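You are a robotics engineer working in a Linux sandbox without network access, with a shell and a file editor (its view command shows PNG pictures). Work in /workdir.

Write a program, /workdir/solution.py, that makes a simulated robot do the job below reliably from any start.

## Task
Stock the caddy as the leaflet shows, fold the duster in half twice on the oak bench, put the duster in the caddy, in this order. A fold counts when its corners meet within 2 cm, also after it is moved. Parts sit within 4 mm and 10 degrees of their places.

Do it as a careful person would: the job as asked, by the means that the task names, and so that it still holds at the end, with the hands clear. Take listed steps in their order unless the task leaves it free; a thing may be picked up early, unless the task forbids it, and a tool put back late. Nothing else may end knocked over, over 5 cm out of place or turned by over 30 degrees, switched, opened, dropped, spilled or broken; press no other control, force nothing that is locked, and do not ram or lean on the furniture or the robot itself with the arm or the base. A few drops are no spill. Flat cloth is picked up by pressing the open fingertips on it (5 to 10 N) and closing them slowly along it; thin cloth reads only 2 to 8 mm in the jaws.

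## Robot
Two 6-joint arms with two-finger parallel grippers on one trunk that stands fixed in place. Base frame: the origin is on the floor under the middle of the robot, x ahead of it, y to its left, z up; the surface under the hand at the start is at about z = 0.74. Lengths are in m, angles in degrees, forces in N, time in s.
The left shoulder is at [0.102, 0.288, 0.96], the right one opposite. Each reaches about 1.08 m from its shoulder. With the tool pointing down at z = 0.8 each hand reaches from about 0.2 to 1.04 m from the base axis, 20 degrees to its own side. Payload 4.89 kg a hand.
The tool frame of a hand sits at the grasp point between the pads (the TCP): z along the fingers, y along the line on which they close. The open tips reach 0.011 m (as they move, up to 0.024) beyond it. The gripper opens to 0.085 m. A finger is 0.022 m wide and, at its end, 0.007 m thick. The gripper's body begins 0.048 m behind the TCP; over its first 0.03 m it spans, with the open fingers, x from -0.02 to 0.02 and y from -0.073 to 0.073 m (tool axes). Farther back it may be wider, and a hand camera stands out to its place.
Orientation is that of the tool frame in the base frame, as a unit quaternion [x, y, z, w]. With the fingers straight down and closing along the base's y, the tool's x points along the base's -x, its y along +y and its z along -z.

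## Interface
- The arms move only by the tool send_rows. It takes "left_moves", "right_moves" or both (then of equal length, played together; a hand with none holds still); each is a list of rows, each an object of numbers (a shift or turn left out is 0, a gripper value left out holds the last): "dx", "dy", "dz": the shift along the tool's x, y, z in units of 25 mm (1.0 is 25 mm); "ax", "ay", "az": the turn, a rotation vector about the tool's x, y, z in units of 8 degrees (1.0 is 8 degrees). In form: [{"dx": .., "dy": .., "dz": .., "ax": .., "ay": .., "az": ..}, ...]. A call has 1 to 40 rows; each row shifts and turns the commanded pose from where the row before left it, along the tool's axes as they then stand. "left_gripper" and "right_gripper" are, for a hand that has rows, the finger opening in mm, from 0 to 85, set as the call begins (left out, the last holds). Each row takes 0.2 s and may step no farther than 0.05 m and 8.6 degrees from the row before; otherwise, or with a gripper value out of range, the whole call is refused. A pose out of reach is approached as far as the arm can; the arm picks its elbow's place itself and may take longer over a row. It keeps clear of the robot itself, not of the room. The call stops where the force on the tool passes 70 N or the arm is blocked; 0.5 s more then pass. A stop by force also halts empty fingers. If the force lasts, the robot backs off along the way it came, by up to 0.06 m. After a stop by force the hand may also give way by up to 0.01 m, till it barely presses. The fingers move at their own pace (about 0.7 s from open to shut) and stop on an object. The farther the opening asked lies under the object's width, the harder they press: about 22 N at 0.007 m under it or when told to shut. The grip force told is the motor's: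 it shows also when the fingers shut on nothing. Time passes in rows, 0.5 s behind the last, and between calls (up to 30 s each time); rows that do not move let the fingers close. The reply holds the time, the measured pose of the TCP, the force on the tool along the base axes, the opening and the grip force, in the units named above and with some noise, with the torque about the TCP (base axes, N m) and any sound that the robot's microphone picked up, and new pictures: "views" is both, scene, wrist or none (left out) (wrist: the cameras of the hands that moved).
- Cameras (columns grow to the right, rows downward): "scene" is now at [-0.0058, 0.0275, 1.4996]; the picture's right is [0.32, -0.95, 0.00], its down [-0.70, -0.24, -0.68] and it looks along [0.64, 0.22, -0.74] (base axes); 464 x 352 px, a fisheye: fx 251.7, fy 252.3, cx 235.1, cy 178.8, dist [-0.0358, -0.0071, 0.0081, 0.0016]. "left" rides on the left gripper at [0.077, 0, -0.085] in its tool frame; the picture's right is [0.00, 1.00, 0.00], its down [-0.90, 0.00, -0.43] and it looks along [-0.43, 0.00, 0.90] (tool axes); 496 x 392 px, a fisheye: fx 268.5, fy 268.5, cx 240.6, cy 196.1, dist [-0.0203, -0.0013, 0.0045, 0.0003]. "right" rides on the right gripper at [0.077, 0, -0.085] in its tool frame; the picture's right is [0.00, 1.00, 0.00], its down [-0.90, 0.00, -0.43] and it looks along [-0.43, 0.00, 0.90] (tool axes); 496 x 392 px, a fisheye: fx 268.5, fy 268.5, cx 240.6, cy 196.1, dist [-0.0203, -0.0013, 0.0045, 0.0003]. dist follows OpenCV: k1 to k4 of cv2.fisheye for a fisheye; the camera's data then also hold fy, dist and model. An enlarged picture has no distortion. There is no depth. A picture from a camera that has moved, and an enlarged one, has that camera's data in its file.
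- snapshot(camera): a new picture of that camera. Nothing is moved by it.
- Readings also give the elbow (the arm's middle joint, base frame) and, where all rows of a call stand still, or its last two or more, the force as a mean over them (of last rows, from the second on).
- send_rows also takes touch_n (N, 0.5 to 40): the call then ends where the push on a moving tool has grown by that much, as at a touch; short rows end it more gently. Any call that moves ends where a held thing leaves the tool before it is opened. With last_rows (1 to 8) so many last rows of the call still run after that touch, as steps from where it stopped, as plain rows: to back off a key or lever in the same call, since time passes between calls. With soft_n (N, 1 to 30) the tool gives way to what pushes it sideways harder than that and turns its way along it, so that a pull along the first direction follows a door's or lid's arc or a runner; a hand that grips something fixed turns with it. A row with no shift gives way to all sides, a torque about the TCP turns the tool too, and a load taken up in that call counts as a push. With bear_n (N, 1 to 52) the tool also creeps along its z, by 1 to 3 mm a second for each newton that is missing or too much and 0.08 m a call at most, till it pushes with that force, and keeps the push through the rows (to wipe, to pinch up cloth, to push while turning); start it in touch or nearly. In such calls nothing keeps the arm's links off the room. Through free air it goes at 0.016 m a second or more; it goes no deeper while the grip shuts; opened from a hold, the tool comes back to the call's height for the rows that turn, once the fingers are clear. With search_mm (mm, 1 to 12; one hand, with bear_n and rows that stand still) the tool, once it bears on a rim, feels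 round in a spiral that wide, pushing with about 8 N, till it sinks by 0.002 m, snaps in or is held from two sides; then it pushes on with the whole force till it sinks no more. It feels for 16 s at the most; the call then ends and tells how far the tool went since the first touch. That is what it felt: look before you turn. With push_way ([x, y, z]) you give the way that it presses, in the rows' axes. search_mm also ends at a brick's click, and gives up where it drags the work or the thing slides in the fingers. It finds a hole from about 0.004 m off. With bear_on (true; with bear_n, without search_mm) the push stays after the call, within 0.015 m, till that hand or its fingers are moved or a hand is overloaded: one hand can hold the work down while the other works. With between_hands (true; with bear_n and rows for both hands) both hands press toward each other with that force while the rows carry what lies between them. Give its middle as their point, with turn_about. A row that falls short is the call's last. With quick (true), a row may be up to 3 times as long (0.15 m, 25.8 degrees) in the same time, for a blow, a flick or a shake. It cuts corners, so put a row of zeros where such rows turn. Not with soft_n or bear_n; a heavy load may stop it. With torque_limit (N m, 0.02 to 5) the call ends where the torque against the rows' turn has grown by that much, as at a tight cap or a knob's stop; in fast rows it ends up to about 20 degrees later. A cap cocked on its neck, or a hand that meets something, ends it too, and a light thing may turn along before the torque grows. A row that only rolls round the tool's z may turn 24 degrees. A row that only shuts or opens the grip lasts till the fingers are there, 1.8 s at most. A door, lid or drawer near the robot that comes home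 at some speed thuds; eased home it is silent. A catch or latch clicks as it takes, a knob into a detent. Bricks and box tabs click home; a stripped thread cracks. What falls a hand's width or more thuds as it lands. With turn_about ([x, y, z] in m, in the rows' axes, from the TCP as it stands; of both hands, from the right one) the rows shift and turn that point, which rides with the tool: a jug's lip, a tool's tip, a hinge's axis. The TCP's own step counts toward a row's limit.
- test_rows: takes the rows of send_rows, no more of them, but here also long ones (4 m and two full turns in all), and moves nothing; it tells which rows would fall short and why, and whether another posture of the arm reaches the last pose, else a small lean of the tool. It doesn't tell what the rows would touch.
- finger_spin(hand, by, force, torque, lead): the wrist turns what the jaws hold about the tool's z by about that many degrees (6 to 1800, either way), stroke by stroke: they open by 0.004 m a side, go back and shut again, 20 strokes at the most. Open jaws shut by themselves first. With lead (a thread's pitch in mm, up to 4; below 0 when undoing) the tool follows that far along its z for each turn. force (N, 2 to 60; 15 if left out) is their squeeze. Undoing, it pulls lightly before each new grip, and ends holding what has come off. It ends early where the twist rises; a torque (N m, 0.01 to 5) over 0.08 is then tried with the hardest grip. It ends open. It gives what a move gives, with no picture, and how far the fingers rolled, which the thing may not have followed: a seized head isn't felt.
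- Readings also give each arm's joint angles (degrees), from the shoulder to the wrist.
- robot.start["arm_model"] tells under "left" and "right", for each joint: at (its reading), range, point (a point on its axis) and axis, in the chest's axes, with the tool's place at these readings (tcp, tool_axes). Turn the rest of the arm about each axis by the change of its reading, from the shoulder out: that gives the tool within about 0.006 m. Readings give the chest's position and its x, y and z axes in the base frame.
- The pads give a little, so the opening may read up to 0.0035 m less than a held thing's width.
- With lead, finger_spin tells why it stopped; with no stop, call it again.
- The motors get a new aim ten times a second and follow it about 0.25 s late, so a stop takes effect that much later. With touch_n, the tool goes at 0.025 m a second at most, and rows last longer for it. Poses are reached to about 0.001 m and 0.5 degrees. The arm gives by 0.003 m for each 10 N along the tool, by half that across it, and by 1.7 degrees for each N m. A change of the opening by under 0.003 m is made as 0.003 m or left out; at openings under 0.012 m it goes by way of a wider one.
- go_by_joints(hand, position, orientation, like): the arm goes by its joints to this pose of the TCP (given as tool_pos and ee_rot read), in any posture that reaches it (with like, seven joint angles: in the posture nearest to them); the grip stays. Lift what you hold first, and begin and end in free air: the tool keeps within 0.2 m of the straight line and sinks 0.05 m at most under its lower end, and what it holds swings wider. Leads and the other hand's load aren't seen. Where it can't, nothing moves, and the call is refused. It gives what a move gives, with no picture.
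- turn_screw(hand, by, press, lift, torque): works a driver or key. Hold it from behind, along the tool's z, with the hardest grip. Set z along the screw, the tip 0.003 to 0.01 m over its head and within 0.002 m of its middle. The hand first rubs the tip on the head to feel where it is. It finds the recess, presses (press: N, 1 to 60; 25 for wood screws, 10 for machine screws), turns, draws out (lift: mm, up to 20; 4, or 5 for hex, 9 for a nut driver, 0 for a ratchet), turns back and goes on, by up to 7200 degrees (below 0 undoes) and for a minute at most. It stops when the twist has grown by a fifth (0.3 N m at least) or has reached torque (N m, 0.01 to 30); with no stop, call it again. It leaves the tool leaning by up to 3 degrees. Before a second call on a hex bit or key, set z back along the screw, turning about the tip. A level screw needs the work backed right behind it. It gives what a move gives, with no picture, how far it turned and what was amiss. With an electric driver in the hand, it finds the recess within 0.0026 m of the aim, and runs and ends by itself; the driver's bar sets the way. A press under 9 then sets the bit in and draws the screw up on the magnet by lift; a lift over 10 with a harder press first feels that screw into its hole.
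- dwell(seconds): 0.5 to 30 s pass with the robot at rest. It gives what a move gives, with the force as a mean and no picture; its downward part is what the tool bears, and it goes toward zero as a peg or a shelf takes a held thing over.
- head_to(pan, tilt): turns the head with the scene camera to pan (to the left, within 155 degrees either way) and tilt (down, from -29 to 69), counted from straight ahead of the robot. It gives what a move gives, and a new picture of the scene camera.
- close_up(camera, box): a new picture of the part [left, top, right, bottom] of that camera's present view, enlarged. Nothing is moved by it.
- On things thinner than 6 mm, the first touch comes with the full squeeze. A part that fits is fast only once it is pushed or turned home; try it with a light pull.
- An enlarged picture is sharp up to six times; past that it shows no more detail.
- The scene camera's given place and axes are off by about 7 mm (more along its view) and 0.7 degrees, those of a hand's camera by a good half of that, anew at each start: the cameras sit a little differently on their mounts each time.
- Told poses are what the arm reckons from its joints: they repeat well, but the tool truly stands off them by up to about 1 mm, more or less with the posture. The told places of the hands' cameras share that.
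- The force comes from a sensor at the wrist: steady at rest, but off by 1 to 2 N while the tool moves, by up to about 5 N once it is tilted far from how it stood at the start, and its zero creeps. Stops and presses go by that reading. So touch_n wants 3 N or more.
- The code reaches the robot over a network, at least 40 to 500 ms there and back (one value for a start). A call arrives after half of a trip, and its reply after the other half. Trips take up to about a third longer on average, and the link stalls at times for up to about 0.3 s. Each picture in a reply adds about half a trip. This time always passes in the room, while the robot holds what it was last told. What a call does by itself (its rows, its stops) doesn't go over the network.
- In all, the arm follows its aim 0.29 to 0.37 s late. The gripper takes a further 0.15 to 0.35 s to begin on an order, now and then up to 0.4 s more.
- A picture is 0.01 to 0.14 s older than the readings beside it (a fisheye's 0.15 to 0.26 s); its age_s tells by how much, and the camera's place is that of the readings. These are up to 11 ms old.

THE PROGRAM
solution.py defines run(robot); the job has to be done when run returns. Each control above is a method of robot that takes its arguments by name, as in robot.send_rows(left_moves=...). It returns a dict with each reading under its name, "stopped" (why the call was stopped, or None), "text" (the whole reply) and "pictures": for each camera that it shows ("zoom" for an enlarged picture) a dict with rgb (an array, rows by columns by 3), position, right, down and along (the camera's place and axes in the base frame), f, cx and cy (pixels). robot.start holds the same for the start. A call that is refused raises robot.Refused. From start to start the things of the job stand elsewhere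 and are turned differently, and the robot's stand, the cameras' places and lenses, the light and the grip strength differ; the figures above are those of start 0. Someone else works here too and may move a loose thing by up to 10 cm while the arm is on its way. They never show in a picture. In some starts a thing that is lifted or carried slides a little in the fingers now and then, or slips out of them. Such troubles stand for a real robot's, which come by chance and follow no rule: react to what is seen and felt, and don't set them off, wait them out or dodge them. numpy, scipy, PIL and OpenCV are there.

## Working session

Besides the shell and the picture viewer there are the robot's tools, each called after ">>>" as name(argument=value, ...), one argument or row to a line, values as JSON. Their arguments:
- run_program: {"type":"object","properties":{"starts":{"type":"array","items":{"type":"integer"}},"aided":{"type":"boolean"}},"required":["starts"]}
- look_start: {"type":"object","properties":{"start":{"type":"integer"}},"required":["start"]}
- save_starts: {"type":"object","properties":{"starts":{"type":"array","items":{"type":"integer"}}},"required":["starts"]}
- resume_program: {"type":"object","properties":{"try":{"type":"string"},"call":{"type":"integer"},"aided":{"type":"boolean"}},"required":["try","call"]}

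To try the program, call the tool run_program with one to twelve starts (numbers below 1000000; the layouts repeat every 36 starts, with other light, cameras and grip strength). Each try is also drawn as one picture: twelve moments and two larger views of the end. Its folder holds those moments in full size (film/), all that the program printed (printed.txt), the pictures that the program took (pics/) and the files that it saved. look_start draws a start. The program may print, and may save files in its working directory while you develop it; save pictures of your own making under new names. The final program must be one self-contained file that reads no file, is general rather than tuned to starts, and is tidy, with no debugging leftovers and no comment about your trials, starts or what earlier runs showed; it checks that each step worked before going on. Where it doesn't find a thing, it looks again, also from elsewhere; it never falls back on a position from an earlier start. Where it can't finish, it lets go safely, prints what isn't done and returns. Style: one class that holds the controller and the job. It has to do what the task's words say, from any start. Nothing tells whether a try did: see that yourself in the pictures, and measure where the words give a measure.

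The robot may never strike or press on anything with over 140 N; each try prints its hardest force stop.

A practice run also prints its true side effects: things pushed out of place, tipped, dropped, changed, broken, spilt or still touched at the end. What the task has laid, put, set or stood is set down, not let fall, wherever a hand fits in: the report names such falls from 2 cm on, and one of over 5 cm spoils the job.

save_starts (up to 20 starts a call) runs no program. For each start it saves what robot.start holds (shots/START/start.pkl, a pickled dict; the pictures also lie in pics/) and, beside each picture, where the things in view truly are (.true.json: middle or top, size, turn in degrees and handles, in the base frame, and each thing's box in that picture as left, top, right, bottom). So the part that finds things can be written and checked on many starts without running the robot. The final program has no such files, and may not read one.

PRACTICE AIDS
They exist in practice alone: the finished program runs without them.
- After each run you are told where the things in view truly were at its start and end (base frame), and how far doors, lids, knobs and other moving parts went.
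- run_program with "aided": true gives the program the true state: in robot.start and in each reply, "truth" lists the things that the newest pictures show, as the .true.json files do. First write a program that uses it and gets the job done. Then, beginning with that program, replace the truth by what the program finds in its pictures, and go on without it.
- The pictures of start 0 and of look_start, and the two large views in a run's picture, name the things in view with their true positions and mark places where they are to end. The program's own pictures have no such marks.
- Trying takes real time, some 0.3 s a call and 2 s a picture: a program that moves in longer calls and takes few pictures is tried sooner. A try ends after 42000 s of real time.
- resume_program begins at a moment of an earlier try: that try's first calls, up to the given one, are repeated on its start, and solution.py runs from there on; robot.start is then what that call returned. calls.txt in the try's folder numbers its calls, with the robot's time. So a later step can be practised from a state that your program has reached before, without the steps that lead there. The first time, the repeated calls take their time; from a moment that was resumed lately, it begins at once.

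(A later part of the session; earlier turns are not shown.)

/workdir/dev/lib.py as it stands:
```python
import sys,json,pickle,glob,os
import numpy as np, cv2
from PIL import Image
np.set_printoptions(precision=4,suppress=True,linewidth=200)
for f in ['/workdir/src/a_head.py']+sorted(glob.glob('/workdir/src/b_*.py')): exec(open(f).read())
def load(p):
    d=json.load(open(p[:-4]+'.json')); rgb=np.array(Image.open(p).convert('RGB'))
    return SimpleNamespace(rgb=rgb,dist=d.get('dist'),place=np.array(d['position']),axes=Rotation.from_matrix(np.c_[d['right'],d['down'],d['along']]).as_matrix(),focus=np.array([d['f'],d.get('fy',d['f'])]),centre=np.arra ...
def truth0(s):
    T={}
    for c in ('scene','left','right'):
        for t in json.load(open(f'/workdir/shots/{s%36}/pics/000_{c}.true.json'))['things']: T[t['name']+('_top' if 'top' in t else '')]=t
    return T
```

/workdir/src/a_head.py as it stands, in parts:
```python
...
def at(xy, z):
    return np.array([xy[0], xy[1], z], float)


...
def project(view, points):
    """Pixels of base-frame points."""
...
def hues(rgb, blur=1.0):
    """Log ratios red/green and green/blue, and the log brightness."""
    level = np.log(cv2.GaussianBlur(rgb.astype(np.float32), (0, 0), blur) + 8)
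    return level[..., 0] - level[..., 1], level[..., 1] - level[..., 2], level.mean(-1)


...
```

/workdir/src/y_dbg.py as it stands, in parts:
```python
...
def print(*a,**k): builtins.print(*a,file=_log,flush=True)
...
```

>>> run_program(
  starts=[38,39,42,44,45,48,49,52,54,63,70,71],
  aided=true,
)

```text
start 38: the program ran to its end; ended at 52 s after 30 calls; force stops 0; side effects: none; picture: runs/023_start38/film.png
truly, at the start (base frame, m): stubby brush middle [0.524, 0.291, 0.786], turned -1.0 degrees; air puffer middle [0.649, 0.345, 0.795], turned 60.0 degrees; cleaner bottle middle [0.656, 0.254, 0.754], turned 0.0 degrees; swab tube middle [0.483, 0.337, 0.783], turned -104.0 degrees; duster middle [0.684, 0.045, 0.758], its own corners [[0.628, 0.005, 0.741], [0.589, 0.09, 0.741], [0.742, 0.022, 0.741], [0.697, -0.048, 0.741]], 24% lying open; oak bench top [0.728, 0.03, 0.74], turned -90.0 degrees; caddy top [0.571, -0.275, 0.746], turned -90.0 degrees; cleaning job board middle [0.598, 0.365, 0.744], turned -90.0 degrees; caddy middle [0.598, -0.275, 0.755], turned -90.0 degrees; leaflet middle [0.895, 0.088, 0.873], turned -85.0 degrees
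truly, at the end (base frame, m): stubby brush middle [0.524, 0.291, 0.786], turned -1.0 degrees; air puffer middle [0.649, 0.345, 0.795], turned 60.0 degrees; cleaner bottle middle [0.656, 0.254, 0.754], turned 0.0 degrees; swab tube middle [0.483, 0.337, 0.783], turned -104.0 degrees; duster middle [0.684, 0.045, 0.758], its own corners [[0.628, 0.005, 0.741], [0.589, 0.09, 0.741], [0.742, 0.022, 0.741], [0.697, -0.048, 0.741]], 24% lying open; oak bench top [0.728, 0.03, 0.74], turned -90.0 degrees; caddy top [0.571, -0.275, 0.746], turned -90.0 degrees; cleaning job board middle [0.598, 0.365, 0.744], turned -90.0 degrees; caddy middle [0.598, -0.275, 0.755], turned -90.0 degrees; leaflet middle [0.895, 0.088, 0.873], turned -85.0 degrees

start 39: the program ran to its end; ended at 41 s after 30 calls; force stops 0; side effects: none; picture: runs/023_start39/film.png
truly, at the start (base frame, m): stubby brush middle [0.761, 0.425, 0.752], turned -92.0 degrees; air puffer middle [0.623, 0.42, 0.795], turned -4.0 degrees; cleaner bottle middle [0.509, 0.29, 0.754], turned -2.0 degrees; swab tube middle [0.555, 0.484, 0.783], turned 78.0 degrees; duster middle [0.614, 0.087, 0.759], its own corners [[0.54, 0.021, 0.741], [0.505, 0.121, 0.741], [0.723, 0.087, 0.759], [0.638, 0.004, 0.741]], 26% lying open; oak bench top [0.728, 0.08, 0.74], turned -90.0 degrees; caddy top [0.571, -0.225, 0.746], turned -90.0 degrees; caddy middle [0.598, -0.225, 0.755], turned -90.0 degrees; cleaning job board middle [0.598, 0.415, 0.744], turned -90.0 degrees; leaflet middle [0.891, 0.15, 0.873], turned -87.0 degrees
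truly, at the end (base frame, m): stubby brush middle [0.761, 0.425, 0.752], turned -92.0 degrees; air puffer middle [0.623, 0.42, 0.795], turned -4.0 degrees; cleaner bottle middle [0.509, 0.29, 0.754], turned -2.0 degrees; swab tube middle [0.555, 0.484, 0.783], turned 78.0 degrees; duster middle [0.614, 0.087, 0.759], its own corners [[0.54, 0.021, 0.741], [0.505, 0.121, 0.741], [0.723, 0.087, 0.759], [0.638, 0.004, 0.741]], 26% lying open; oak bench top [0.728, 0.08, 0.74], turned -90.0 degrees; caddy top [0.571, -0.225, 0.746], turned -90.0 degrees; cleaning job board middle [0.598, 0.415, 0.744], turned -90.0 degrees; caddy middle [0.598, -0.225, 0.755], turned -90.0 degrees; leaflet middle [0.891, 0.15, 0.873], turned -87.0 degrees
truly, parts that move: door lever turns from 0 (shut) to 40 (open) degrees: -0 at the start, -0 to -0 on the way, -0 at the end

start 42: the program ran to its end; ended at 56 s after 30 calls; force stops 0; side effects: none; picture: runs/023_start42/film.png
truly, at the start (base frame, m): stubby brush middle [0.576, 0.358, 0.786], turned -56.0 degrees; air puffer middle [0.782, 0.34, 0.761], turned -98.0 degrees; cleaner bottle middle [0.584, 0.277, 0.785], turned -105.0 degrees; swab tube middle [0.646, 0.244, 0.783], turned 160.0 degrees; duster middle [0.662, -0.008, 0.764], its own corners [[0.608, -0.057, 0.741], [0.565, 0.022, 0.746], [0.688, -0.027, 0.798], [0.68, -0.11, 0.741]], 19% lying open; oak bench top [0.728, -0.02, 0.74], turned -90.0 degrees; caddy top [0.571, -0.325, 0.746], turned -90.0 degrees; cleaning job board middle [0.598, 0.315, 0.744], turned -90.0 degrees; caddy middle [0.598, -0.325, 0.755], turned -90.0 degrees
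truly, at the end (base frame, m): stubby brush middle [0.576, 0.358, 0.786], turned -56.0 degrees; air puffer middle [0.782, 0.34, 0.761], turned -98.0 degrees; cleaner bottle middle [0.584, 0.277, 0.785], turned -105.0 degrees; swab tube middle [0.646, 0.244, 0.783], turned 160.0 degrees; duster middle [0.662, -0.008, 0.764], its own corners [[0.608, -0.057, 0.741], [0.565, 0.022, 0.746], [0.688, -0.027, 0.798], [0.68, -0.11, 0.741]], 19% lying open; oak bench top [0.728, -0.02, 0.74], turned -90.0 degrees; caddy top [0.571, -0.325, 0.746], turned -90.0 degrees; cleaning job board middle [0.598, 0.315, 0.744], turned -90.0 degrees; caddy middle [0.598, -0.325, 0.755], turned -90.0 degrees; leaflet middle [0.924, 0.064, 0.873], turned -90.0 degrees
truly, parts that move: door lever turns from 0 (shut) to 40 (open) degrees: -0 at the start, -0 to -0 on the way, -0 at the end

start 44: the program ran to its end; ended at 46 s after 30 calls; force stops 0; side effects: none; picture: runs/023_start44/film.png
truly, at the start (base frame, m): stubby brush middle [0.528, 0.537, 0.786], turned 50.0 degrees; air puffer middle [0.572, 0.336, 0.761], turned 5.0 degrees; cleaner bottle middle [0.675, 0.351, 0.754], turned 4.0 degrees; swab tube middle [0.49, 0.469, 0.783], turned 165.0 degrees; duster middle [0.618, 0.153, 0.762], its own corners [[0.561, 0.091, 0.752], [0.531, 0.193, 0.741], [0.643, 0.113, 0.79], [0.689, 0.073, 0.741]], 19% lying open; oak bench top [0.678, 0.13, 0.74], turned -90.0 degrees; caddy top [0.521, -0.175, 0.746], turned -90.0 degrees; cleaning job board middle [0.548, 0.465, 0.744], turned -90.0 degrees; caddy middle [0.548, -0.175, 0.755], turned -90.0 degrees; leaflet middle [0.802, 0.177, 0.873], turned -93.0 degrees
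truly, at the end (base frame, m): stubby brush middle [0.528, 0.537, 0.786], turned 50.0 degrees; air puffer middle [0.572, 0.336, 0.761], turned 5.0 degrees; cleaner bottle middle [0.675, 0.351, 0.754], turned 4.0 degrees; swab tube middle [0.49, 0.469, 0.783], turned 165.0 degrees; duster middle [0.618, 0.153, 0.762], its own corners [[0.561, 0.091, 0.752], [0.531, 0.193, 0.741], [0.643, 0.113, 0.79], [0.689, 0.073, 0.741]], 19% lying open; oak bench top [0.678, 0.13, 0.74], turned -90.0 degrees; caddy top [0.521, -0.175, 0.746], turned -90.0 degrees; cleaning job board middle [0.548, 0.465, 0.744], turned -90.0 degrees; leaflet middle [0.802, 0.177, 0.873], turned -93.0 degrees; caddy middle [0.548, -0.175, 0.755], turned -90.0 degrees

start 45: the program ran to its end; ended at 44 s after 30 calls; force stops 0; side effects: none; picture: runs/023_start45/film.png
truly, at the start (base frame, m): stubby brush middle [0.659, 0.195, 0.752], turned 180.0 degrees; air puffer middle [0.654, 0.305, 0.795], turned 57.0 degrees; cleaner bottle middle [0.558, 0.201, 0.754], turned 2.0 degrees; swab tube middle [0.433, 0.262, 0.783], turned 98.0 degrees; duster middle [0.592, 0.032, 0.761], its own corners [[0.512, -0.005, 0.741], [0.499, 0.084, 0.741], [0.596, 0.001, 0.781], [0.633, -0.048, 0.741]], 21% lying open; oak bench top [0.678, -0.02, 0.74], turned -90.0 degrees; caddy top [0.521, -0.325, 0.746], turned -90.0 degrees; cleaning job board middle [0.548, 0.315, 0.744], turned -90.0 degrees; caddy middle [0.548, -0.325, 0.755], turned -90.0 degrees; leaflet middle [0.844, 0.063, 0.873], turned -93.0 degrees
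truly, at the end (base frame, m): stubby brush middle [0.659, 0.195, 0.752], turned 180.0 degrees; air puffer middle [0.654, 0.305, 0.795], turned 57.0 degrees; cleaner bottle middle [0.558, 0.201, 0.754], turned 2.0 degrees; swab tube middle [0.433, 0.262, 0.783], turned 98.0 degrees; duster middle [0.592, 0.032, 0.761], its own corners [[0.512, -0.005, 0.741], [0.499, 0.084, 0.741], [0.596, 0.001, 0.781], [0.633, -0.048, 0.741]], 21% lying open; oak bench top [0.678, -0.02, 0.74], turned -90.0 degrees; caddy top [0.521, -0.325, 0.746], turned -90.0 degrees; cleaning job board middle [0.548, 0.315, 0.744], turned -90.0 degrees; caddy middle [0.548, -0.325, 0.755], turned -90.0 degrees; leaflet middle [0.844, 0.063, 0.873], turned -93.0 degrees

start 48: the program ran to its end; ended at 41 s after 30 calls; force stops 0; side effects: none; picture: runs/023_start48/film.png
truly, at the start (base frame, m): stubby brush middle [0.573, 0.308, 0.786], turned -164.0 degrees; air puffer middle [0.492, 0.294, 0.795], turned -34.0 degrees; cleaner bottle middle [0.702, 0.385, 0.785], turned -101.0 degrees; swab tube middle [0.752, 0.315, 0.749], turned 89.0 degrees; duster middle [0.675, -0.004, 0.761], its own corners [[0.615, -0.058, 0.741], [0.584, 0.031, 0.741], [0.742, -0.031, 0.741], [0.705, -0.109, 0.741]], 21% lying open; oak bench top [0.728, -0.02, 0.74], turned -90.0 degrees; caddy top [0.571, -0.325, 0.746], turned -90.0 degrees; cleaning job board middle [0.593, 0.315, 0.744], turned -90.0 degrees; caddy middle [0.598, -0.325, 0.755], turned -90.0 degrees; leaflet middle [0.883, 0.004, 0.873], turned -92.0 degrees
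truly, at the end (base frame, m): stubby brush middle [0.573, 0.308, 0.786], turned -164.0 degrees; air puffer middle [0.492, 0.294, 0.795], turned -34.0 degrees; cleaner bottle middle [0.702, 0.385, 0.785], turned -101.0 degrees; swab tube middle [0.752, 0.315, 0.749], turned 89.0 degrees; duster middle [0.675, -0.004, 0.761], its own corners [[0.615, -0.058, 0.741], [0.584, 0.031, 0.741], [0.742, -0.031, 0.741], [0.705, -0.109, 0.741]], 21% lying open; oak bench top [0.728, -0.02, 0.74], turned -90.0 degrees; caddy top [0.571, -0.325, 0.746], turned -90.0 degrees; cleaning job board middle [0.593, 0.315, 0.744], turned -90.0 degrees; caddy middle [0.598, -0.325, 0.755], turned -90.0 degrees; leaflet middle [0.883, 0.004, 0.873], turned -92.0 degrees
truly, parts that move: door lever turns from 0 (shut) to 40 (open) degrees: -0 at the start, -0 to -0 on the way, -0 at the end

start 49: the program ran to its end; ended at 47 s after 30 calls; force stops 0; side effects: none; picture: runs/023_start49/film.png
truly, at the start (base frame, m): stubby brush middle [0.537, 0.244, 0.786], turned -151.0 degrees; air puffer middle [0.497, 0.119, 0.761], turned -23.0 degrees; cleaner bottle middle [0.43, 0.313, 0.785], turned 53.0 degrees; swab tube middle [0.387, 0.247, 0.749], turned -93.0 degrees; duster middle [0.571, -0.045, 0.763], its own corners [[0.525, -0.095, 0.741], [0.488, -0.007, 0.741], [0.573, -0.06, 0.797], [0.589, -0.136, 0.741]], 19% lying open; oak bench top [0.678, -0.07, 0.74], turned -90.0 degrees; caddy top [0.521, -0.375, 0.746], turned -90.0 degrees; caddy middle [0.548, -0.375, 0.755], turned -90.0 degrees; cleaning job board middle [0.548, 0.265, 0.744], turned -90.0 degrees; leaflet middle [0.837, 0.036, 0.873], turned -95.0 degrees
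truly, at the end (base frame, m): stubby brush middle [0.537, 0.244, 0.786], turned -151.0 degrees; air puffer middle [0.497, 0.119, 0.761], turned -23.0 degrees; cleaner bottle middle [0.43, 0.313, 0.785], turned 53.0 degrees; swab tube middle [0.387, 0.247, 0.749], turned -93.0 degrees; duster middle [0.571, -0.045, 0.763], its own corners [[0.525, -0.095, 0.741], [0.488, -0.007, 0.741], [0.573, -0.06, 0.797], [0.589, -0.136, 0.741]], 19% lying open; oak bench top [0.678, -0.07, 0.74], turned -90.0 degrees; caddy top [0.521, -0.375, 0.746], turned -90.0 degrees; cleaning job board middle [0.548, 0.265, 0.744], turned -90.0 degrees; leaflet middle [0.837, 0.036, 0.873], turned -95.0 degrees; caddy middle [0.548, -0.375, 0.755], turned -90.0 degrees

start 52: the program ran to its end; ended at 44 s after 30 calls; force stops 0; side effects: none; picture: runs/023_start52/film.png
truly, at the start (base frame, m): stubby brush middle [0.658, 0.366, 0.786], turned -165.0 degrees; air puffer middle [0.795, 0.353, 0.761], turned -57.0 degrees; cleaner bottle middle [0.63, 0.204, 0.754], turned -180.0 degrees; swab tube middle [0.59, 0.306, 0.783], turned -77.0 degrees; duster middle [0.626, 0.029, 0.762], its own corners [[0.571, -0.006, 0.741], [0.544, 0.078, 0.743], [0.606, 0.006, 0.792], [0.704, -0.039, 0.744]], 20% lying open; oak bench top [0.728, -0.02, 0.74], turned -90.0 degrees; caddy top [0.571, -0.325, 0.746], turned -90.0 degrees; cleaning job board middle [0.598, 0.315, 0.744], turned -90.0 degrees; caddy middle [0.598, -0.325, 0.755], turned -90.0 degrees; leaflet middle [0.894, -0.029, 0.873], turned -84.0 degrees
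truly, at the end (base frame, m): stubby brush middle [0.658, 0.366, 0.786], turned -165.0 degrees; air puffer middle [0.795, 0.353, 0.761], turned -57.0 degrees; cleaner bottle middle [0.63, 0.204, 0.754], turned -180.0 degrees; swab tube middle [0.59, 0.306, 0.783], turned -77.0 degrees; duster middle [0.626, 0.029, 0.762], its own corners [[0.571, -0.006, 0.741], [0.544, 0.078, 0.743], [0.606, 0.006, 0.792], [0.704, -0.039, 0.744]], 20% lying open; oak bench top [0.728, -0.02, 0.74], turned -90.0 degrees; caddy top [0.571, -0.325, 0.746], turned -90.0 degrees; cleaning job board middle [0.598, 0.315, 0.744], turned -90.0 degrees; caddy middle [0.598, -0.325, 0.755], turned -90.0 degrees; leaflet middle [0.894, -0.029, 0.873], turned -84.0 degrees
truly, parts that move: door lever turns from 0 (shut) to 40 (open) degrees: -0 at the start, -0 to -0 on the way, -0 at the end

start 54: the program ran to its end; ended at 50 s after 30 calls; force stops 0; side effects: none; picture: runs/023_start54/film.png
truly, at the start (base frame, m): stubby brush middle [0.765, 0.307, 0.752], turned 85.0 degrees; air puffer middle [0.538, 0.245, 0.795], turned 148.0 degrees; cleaner bottle middle [0.603, 0.263, 0.785], turned -143.0 degrees; swab tube middle [0.479, 0.319, 0.783], turned 68.0 degrees; duster middle [0.628, 0.041, 0.761], its own corners [[0.582, 0.017, 0.745], [0.543, 0.092, 0.744], [0.607, 0.016, 0.789], [0.648, -0.02, 0.742]], 20% lying open; oak bench top [0.728, -0.02, 0.74], turned -90.0 degrees; caddy top [0.571, -0.325, 0.746], turned -90.0 degrees; cleaning job board middle [0.595, 0.286, 0.744], turned -96.0 degrees; caddy middle [0.598, -0.325, 0.755], turned -90.0 degrees; leaflet middle [0.874, -0.024, 0.873], turned -91.0 degrees
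truly, at the end (base frame, m): stubby brush middle [0.765, 0.307, 0.752], turned 85.0 degrees; air puffer middle [0.538, 0.245, 0.795], turned 148.0 degrees; cleaner bottle middle [0.603, 0.263, 0.785], turned -143.0 degrees; swab tube middle [0.479, 0.319, 0.783], turned 68.0 degrees; duster middle [0.628, 0.041, 0.761], its own corners [[0.582, 0.017, 0.745], [0.543, 0.092, 0.744], [0.607, 0.016, 0.789], [0.648, -0.02, 0.742]], 20% lying open; oak bench top [0.728, -0.02, 0.74], turned -90.0 degrees; caddy top [0.571, -0.325, 0.746], turned -90.0 degrees; cleaning job board middle [0.595, 0.286, 0.744], turned -96.0 degrees; caddy middle [0.598, -0.325, 0.755], turned -90.0 degrees; leaflet middle [0.874, -0.024, 0.873], turned -91.0 degrees
truly, parts that move: door lever turns from 0 (shut) to 40 (open) degrees: -0 at the start, -0 to -0 on the way, -0 at the end

start 63: the program ran to its end; ended at 41 s after 30 calls; force stops 0; side effects: none; picture: runs/023_start63/film.png
truly, at the start (base frame, m): stubby brush middle [0.504, 0.293, 0.752], turned -81.0 degrees; air puffer middle [0.66, 0.433, 0.795], turned -175.0 degrees; cleaner bottle middle [0.551, 0.423, 0.785], turned -169.0 degrees; swab tube middle [0.648, 0.38, 0.783], turned -95.0 degrees; duster middle [0.694, 0.062, 0.76], its own corners [[0.633, 0.027, 0.741], [0.594, 0.104, 0.741], [0.71, 0.025, 0.783], [0.744, -0.017, 0.741]], 21% lying open; oak bench top [0.778, 0.03, 0.74], turned -90.0 degrees; caddy top [0.621, -0.275, 0.746], turned -90.0 degrees; cleaning job board middle [0.673, 0.364, 0.744], turned -90.0 degrees; caddy middle [0.648, -0.275, 0.755], turned -90.0 degrees
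truly, at the end (base frame, m): stubby brush middle [0.504, 0.293, 0.752], turned -81.0 degrees; air puffer middle [0.66, 0.433, 0.795], turned -175.0 degrees; cleaner bottle middle [0.551, 0.423, 0.785], turned -169.0 degrees; swab tube middle [0.648, 0.38, 0.783], turned -95.0 degrees; duster middle [0.694, 0.062, 0.76], its own corners [[0.633, 0.027, 0.741], [0.594, 0.104, 0.741], [0.71, 0.025, 0.783], [0.744, -0.017, 0.741]], 21% lying open; oak bench top [0.778, 0.03, 0.74], turned -90.0 degrees; caddy top [0.621, -0.275, 0.746], turned -90.0 degrees; cleaning job board middle [0.673, 0.364, 0.744], turned -90.0 degrees; caddy middle [0.648, -0.275, 0.755], turned -90.0 degrees; leaflet middle [0.975, 0.111, 0.873], turned -92.0 degrees

start 70: the program ran to its end; ended at 45 s after 30 calls; force stops 0; side effects: none; picture: runs/023_start70/film.png
truly, at the start (base frame, m): stubby brush middle [0.665, 0.318, 0.786], turned 171.0 degrees; air puffer middle [0.471, 0.326, 0.761], turned -81.0 degrees; cleaner bottle middle [0.748, 0.296, 0.785], turned -105.0 degrees; swab tube middle [0.616, 0.304, 0.783], turned -176.0 degrees; duster middle [0.676, -0.06, 0.76], its own corners [[0.623, -0.116, 0.741], [0.58, -0.017, 0.741], [0.688, -0.099, 0.795], [0.734, -0.141, 0.741]], 20% lying open; oak bench top [0.778, -0.07, 0.74], turned -90.0 degrees; caddy top [0.621, -0.375, 0.746], turned -90.0 degrees; caddy middle [0.648, -0.375, 0.755], turned -90.0 degrees; cleaning job board middle [0.648, 0.265, 0.744], turned -90.0 degrees; leaflet middle [0.969, -0.076, 0.873], turned -93.0 degrees
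truly, at the end (base frame, m): stubby brush middle [0.665, 0.318, 0.786], turned 171.0 degrees; air puffer middle [0.471, 0.326, 0.761], turned -81.0 degrees; cleaner bottle middle [0.748, 0.296, 0.785], turned -105.0 degrees; swab tube middle [0.616, 0.304, 0.783], turned -176.0 degrees; duster middle [0.676, -0.06, 0.76], its own corners [[0.623, -0.116, 0.741], [0.58, -0.017, 0.741], [0.688, -0.099, 0.795], [0.734, -0.141, 0.741]], 20% lying open; oak bench top [0.778, -0.07, 0.74], turned -90.0 degrees; caddy top [0.621, -0.375, 0.746], turned -90.0 degrees; cleaning job board middle [0.648, 0.265, 0.744], turned -90.0 degrees; caddy middle [0.648, -0.375, 0.755], turned -90.0 degrees; leaflet middle [0.969, -0.076, 0.873], turned -93.0 degrees

start 71: the program ran to its end; ended at 47 s after 30 calls; force stops 0; side effects: none; picture: runs/023_start71/film.png
truly, at the start (base frame, m): stubby brush middle [0.579, 0.375, 0.786], turned -170.0 degrees; air puffer middle [0.518, 0.221, 0.761], turned -175.0 degrees; cleaner bottle middle [0.546, 0.325, 0.785], turned 121.0 degrees; swab tube middle [0.423, 0.413, 0.783], turned 36.0 degrees; duster middle [0.589, 0.041, 0.761], its own corners [[0.536, 0.006, 0.741], [0.49, 0.078, 0.748], [0.599, 0.012, 0.79], [0.641, -0.037, 0.741]], 20% lying open; oak bench top [0.678, 0.03, 0.74], turned -90.0 degrees; caddy top [0.521, -0.275, 0.746], turned -90.0 degrees; cleaning job board middle [0.541, 0.365, 0.744], turned -90.0 degrees; caddy middle [0.548, -0.275, 0.755], turned -90.0 degrees; leaflet middle [0.841, 0.149, 0.873], turned -86.0 degrees; door lever middle [1.022, 0.661, 1.021], turned to -0.0 degrees (shut 0.0, open 40.0)
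truly, at the end (base frame, m): stubby brush middle [0.579, 0.375, 0.786], turned -170.0 degrees; air puffer middle [0.518, 0.221, 0.761], turned -175.0 degrees; cleaner bottle middle [0.546, 0.325, 0.785], turned 121.0 degrees; swab tube middle [0.423, 0.413, 0.783], turned 36.0 degrees; duster middle [0.589, 0.041, 0.761], its own corners [[0.536, 0.006, 0.741], [0.49, 0.078, 0.748], [0.599, 0.012, 0.79], [0.641, -0.037, 0.741]], 20% lying open; oak bench top [0.678, 0.03, 0.74], turned -90.0 degrees; caddy top [0.521, -0.275, 0.746], turned -90.0 degrees; cleaning job board middle [0.541, 0.365, 0.744], turned -90.0 degrees; leaflet middle [0.841, 0.149, 0.873], turned -86.0 degrees; caddy middle [0.548, -0.275, 0.755], turned -90.0 degrees
truly, parts that move: door lever turns from 0 (shut) to 40 (open) degrees: -0 at the start, -0 to -0 on the way, -0 at the end
```

```bash
cd /workdir && grep -h SHORT runs/023_*/log.txt | head; cat > dev/sheet.py <<'E'
exec(open('/workdir/dev/lib.py').read())
def sheet(ims,out,cols,h=330,labels=None):
    T=[]
    for i,im in enumerate(ims):
        k=h/max(im.shape[:2]); a=cv2.resize(im,None,fx=k,fy=k,interpolation=cv2.INTER_AREA if k<1 else cv2.INTER_CUBIC); t=np.zeros((h,h,3),np.uint8); t[:a.shape[0],:a.shape[1]]=a[:h,:h]
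        if labels: cv2.putText(t,str(labels[i]),(3,12),0,0.42,(255,0,255),1)
        T.append(t)
    while len(T)%cols: T.append(np.zeros((h,h,3),np.uint8))
    Image.fromarray(np.vstack([np.hstack(T[i:i+cols]) for i in range(0,len(T),cols)])).save(out)
def data(run='023'): return {int(f.split('start')[1].split('/')[0]):pickle.load(open(f,'rb')) for f in sorted(glob.glob(f'/workdir/runs/{run}_*/d.pkl'))}
E
cat > /tmp/h.py <<'E'
exec(open('/workdir/dev/sheet.py').read())
D=data()
sheet([d['view'].rgb for s in D for d in D[s] if d['tag']=='over'],'/tmp/m.png',4,420,list(D))
sheet([d['view'].rgb for s in (38,44,48,54) for d in D[s] if d['tag'].startswith('side')],'/tmp/m2.png',4,380)
E
python3 /tmp/h.py
```

```text
(no output)
```

View /tmp/m.png

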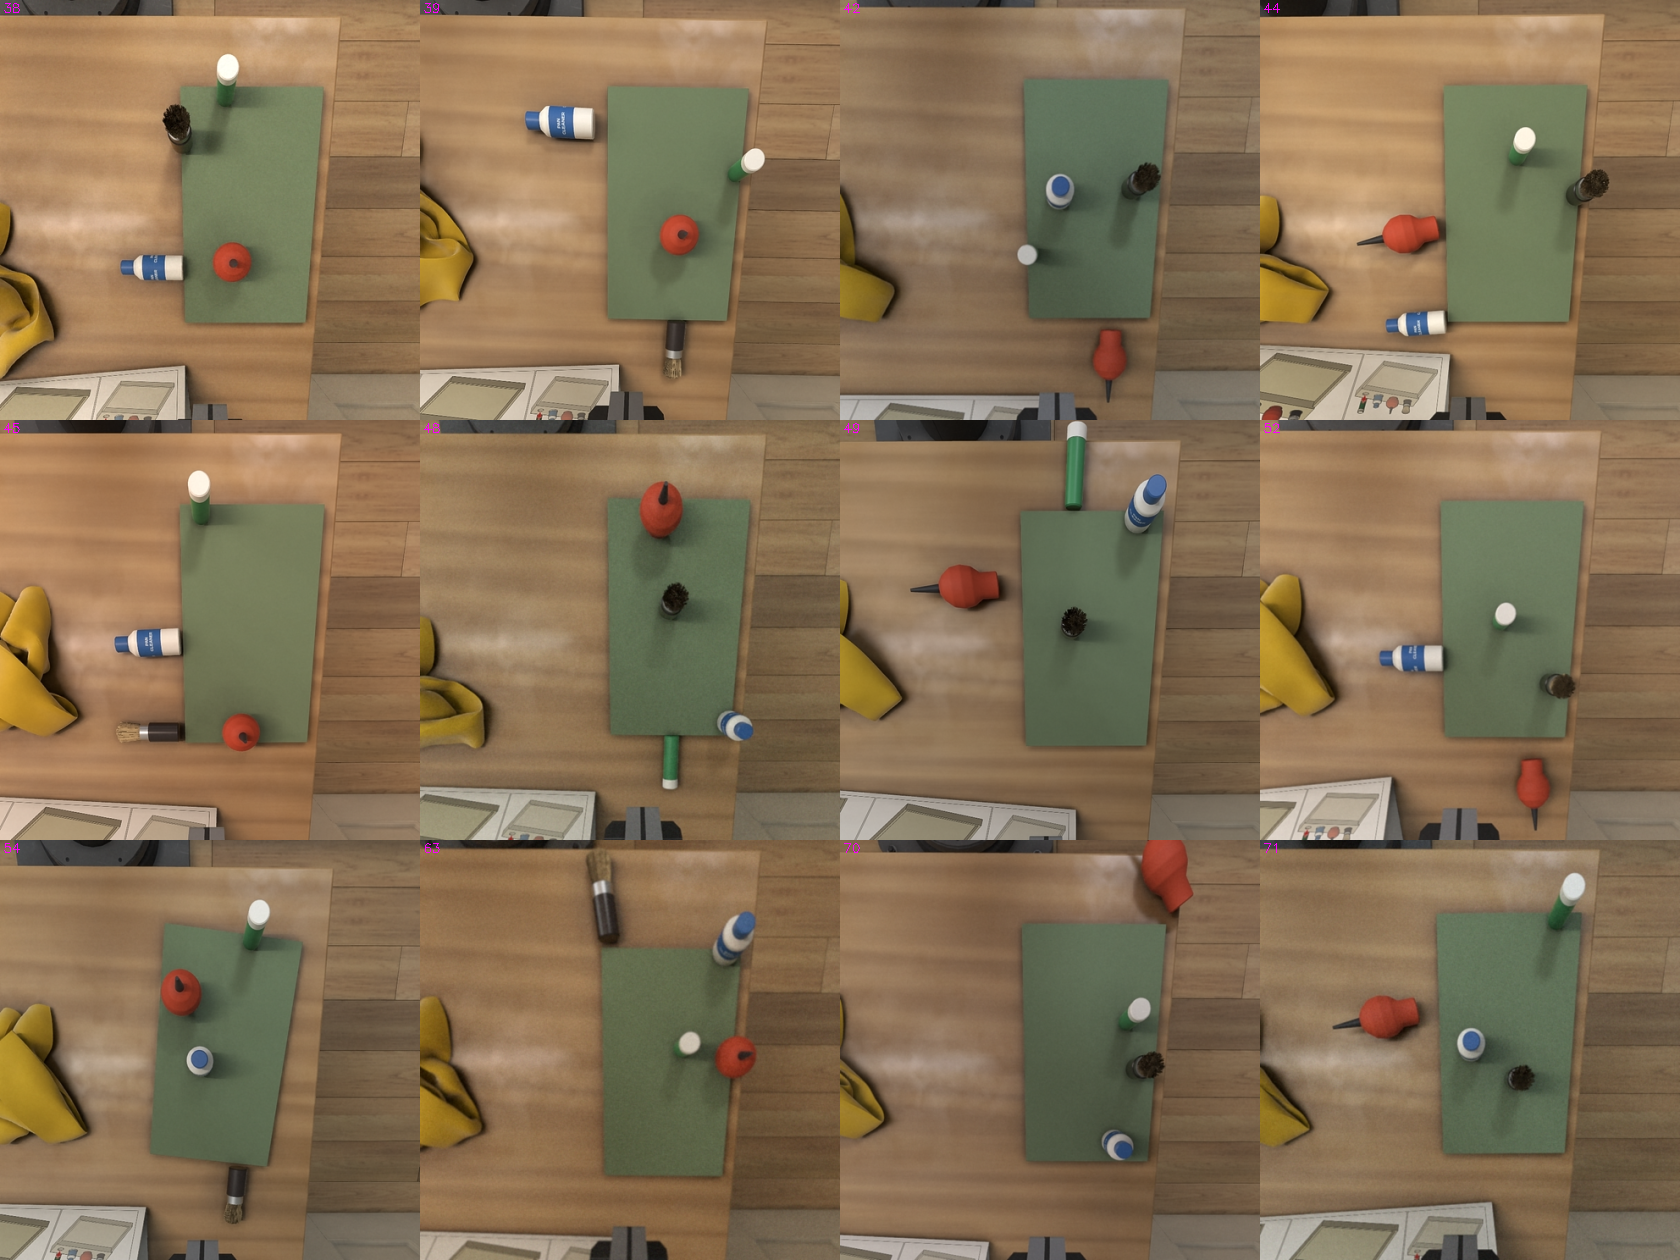

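View /tmp/m2.png

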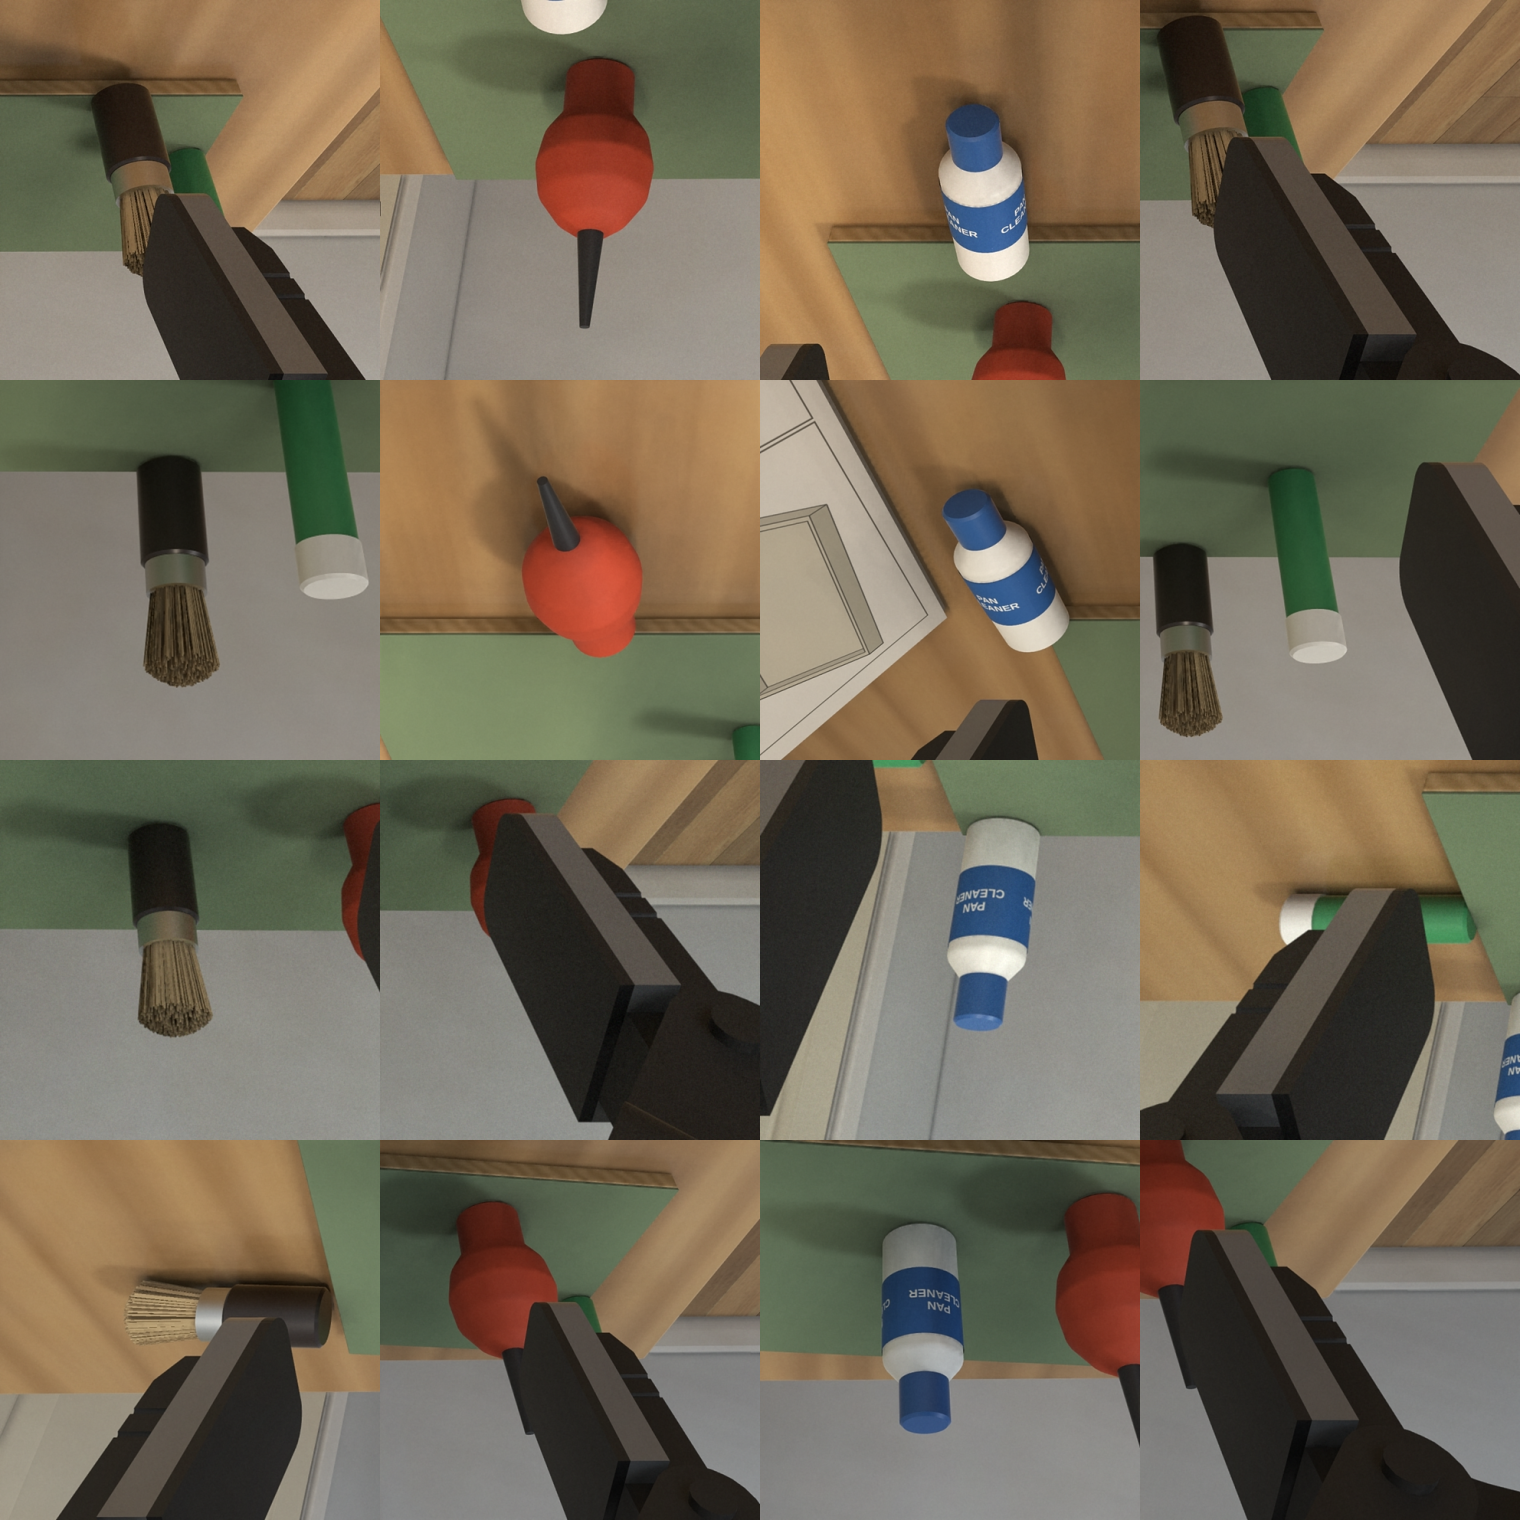

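```bash
cd /workdir
cat > /tmp/h.py <<'E'
exec(open('/workdir/dev/sheet.py').read())
D=data()
sheet([d['view'].rgb for s in D for d in D[s] if d['tag']=='caddy']+[d['view'].rgb for s in (38,63) for d in D[s] if d['tag']=='cal'],'/tmp/m.png',6,280)
# colour stats
for s in D:
    d=D[s][0]; c=np.array(d['truth']['caddy']['centre'][:2]); r,y,b=hues(d['view'].rgb,2)
    o=f'{s} '
    for n,p in (('blk',[0.125,0,0.77]),('well',[-0.03,0,0.746]),('corner',[-0.11,0.08,0.746]),('hole',[0.102,-0.03,0.77]),('wood',[-0.1,0.15,0.74]),('wood2',[0.17,0,0.74]),('counter',[0,-0.2,0.74])):
        u,v=project(d['view'],at(c,0)+p).astype(int); u=np.clip(u,0,r.shape[1]-1); v=np.clip(v,0,r.shape[0]-1); o+=f'| {n} {r[v,u]:.2f} {y[v,u]:.2f} {b[v,u]:.2f}'
    print(o)
E
python3 /tmp/h.py
```

```text
38 | blk 0.11 0.17 5.42| well 0.11 0.16 5.38| corner 0.13 0.19 4.98| hole 0.15 0.20 4.88| wood 0.30 0.37 4.83| wood2 0.30 0.38 4.96| counter 0.07 0.08 5.20
39 | blk 0.10 0.16 5.27| well 0.09 0.14 5.30| corner 0.10 0.15 5.08| hole 0.12 0.18 4.75| wood 0.27 0.35 4.77| wood2 0.26 0.35 4.93| counter 0.04 0.06 5.07
42 | blk 0.04 0.12 5.42| well 0.03 0.11 5.41| corner 0.04 0.12 5.11| hole 0.04 0.13 4.92| wood 0.19 0.29 4.95| wood2 0.20 0.30 5.04| counter -0.01 0.03 5.19
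44 | blk 0.11 0.18 5.22| well 0.10 0.17 5.21| corner 0.11 0.18 5.14| hole 0.12 0.20 4.66| wood 0.30 0.40 4.75| wood2 0.27 0.38 4.87| counter 0.04 0.07 4.95
45 | blk -0.01 0.11 5.44| well -0.01 0.09 5.40| corner -0.01 0.10 5.31| hole 0.02 0.13 4.98| wood 0.14 0.27 5.08| wood2 0.15 0.28 5.08| counter -0.06 0.00 5.22
48 | blk 0.05 0.13 5.38| well 0.05 0.12 5.36| corner 0.04 0.12 5.13| hole 0.07 0.15 4.83| wood 0.21 0.30 4.88| wood2 0.21 0.33 4.98| counter -0.00 0.02 5.18
49 | blk 0.06 0.16 5.36| well 0.04 0.14 5.41| corner 0.05 0.14 5.37| hole 0.06 0.16 5.02| wood 0.19 0.30 5.12| wood2 0.20 0.32 5.13| counter -0.00 0.06 5.25
52 | blk 0.09 0.16 5.31| well 0.06 0.13 5.40| corner 0.07 0.13 5.23| hole 0.08 0.16 4.80| wood 0.23 0.33 4.92| wood2 0.24 0.35 5.03| counter 0.02 0.05 5.19
54 | blk 0.02 0.12 5.22| well 0.02 0.10 5.19| corner 0.03 0.12 4.83| hole 0.05 0.14 4.68| wood 0.19 0.30 4.66| wood2 0.20 0.31 4.83| counter -0.02 0.02 5.00
63 | blk 0.04 0.15 5.47| well 0.10 0.17 5.45| corner 0.12 0.18 5.38| hole 0.14 0.21 5.08| wood 0.28 0.37 5.10| wood2 0.11 0.09 4.53| counter 0.07 0.09 5.30
70 | blk 0.00 0.09 5.47| well -0.02 0.07 5.54| corner 0.00 0.08 5.26| hole -0.00 0.10 4.88| wood 0.15 0.25 5.06| wood2 0.16 0.29 5.10| counter -0.05 -0.00 5.29
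71 | blk 0.07 0.17 5.28| well 0.07 0.16 5.26| corner 0.08 0.16 5.18| hole 0.09 0.20 4.73| wood 0.24 0.35 4.87| wood2 0.23 0.35 4.90| counter 0.02 0.08 5.04
```

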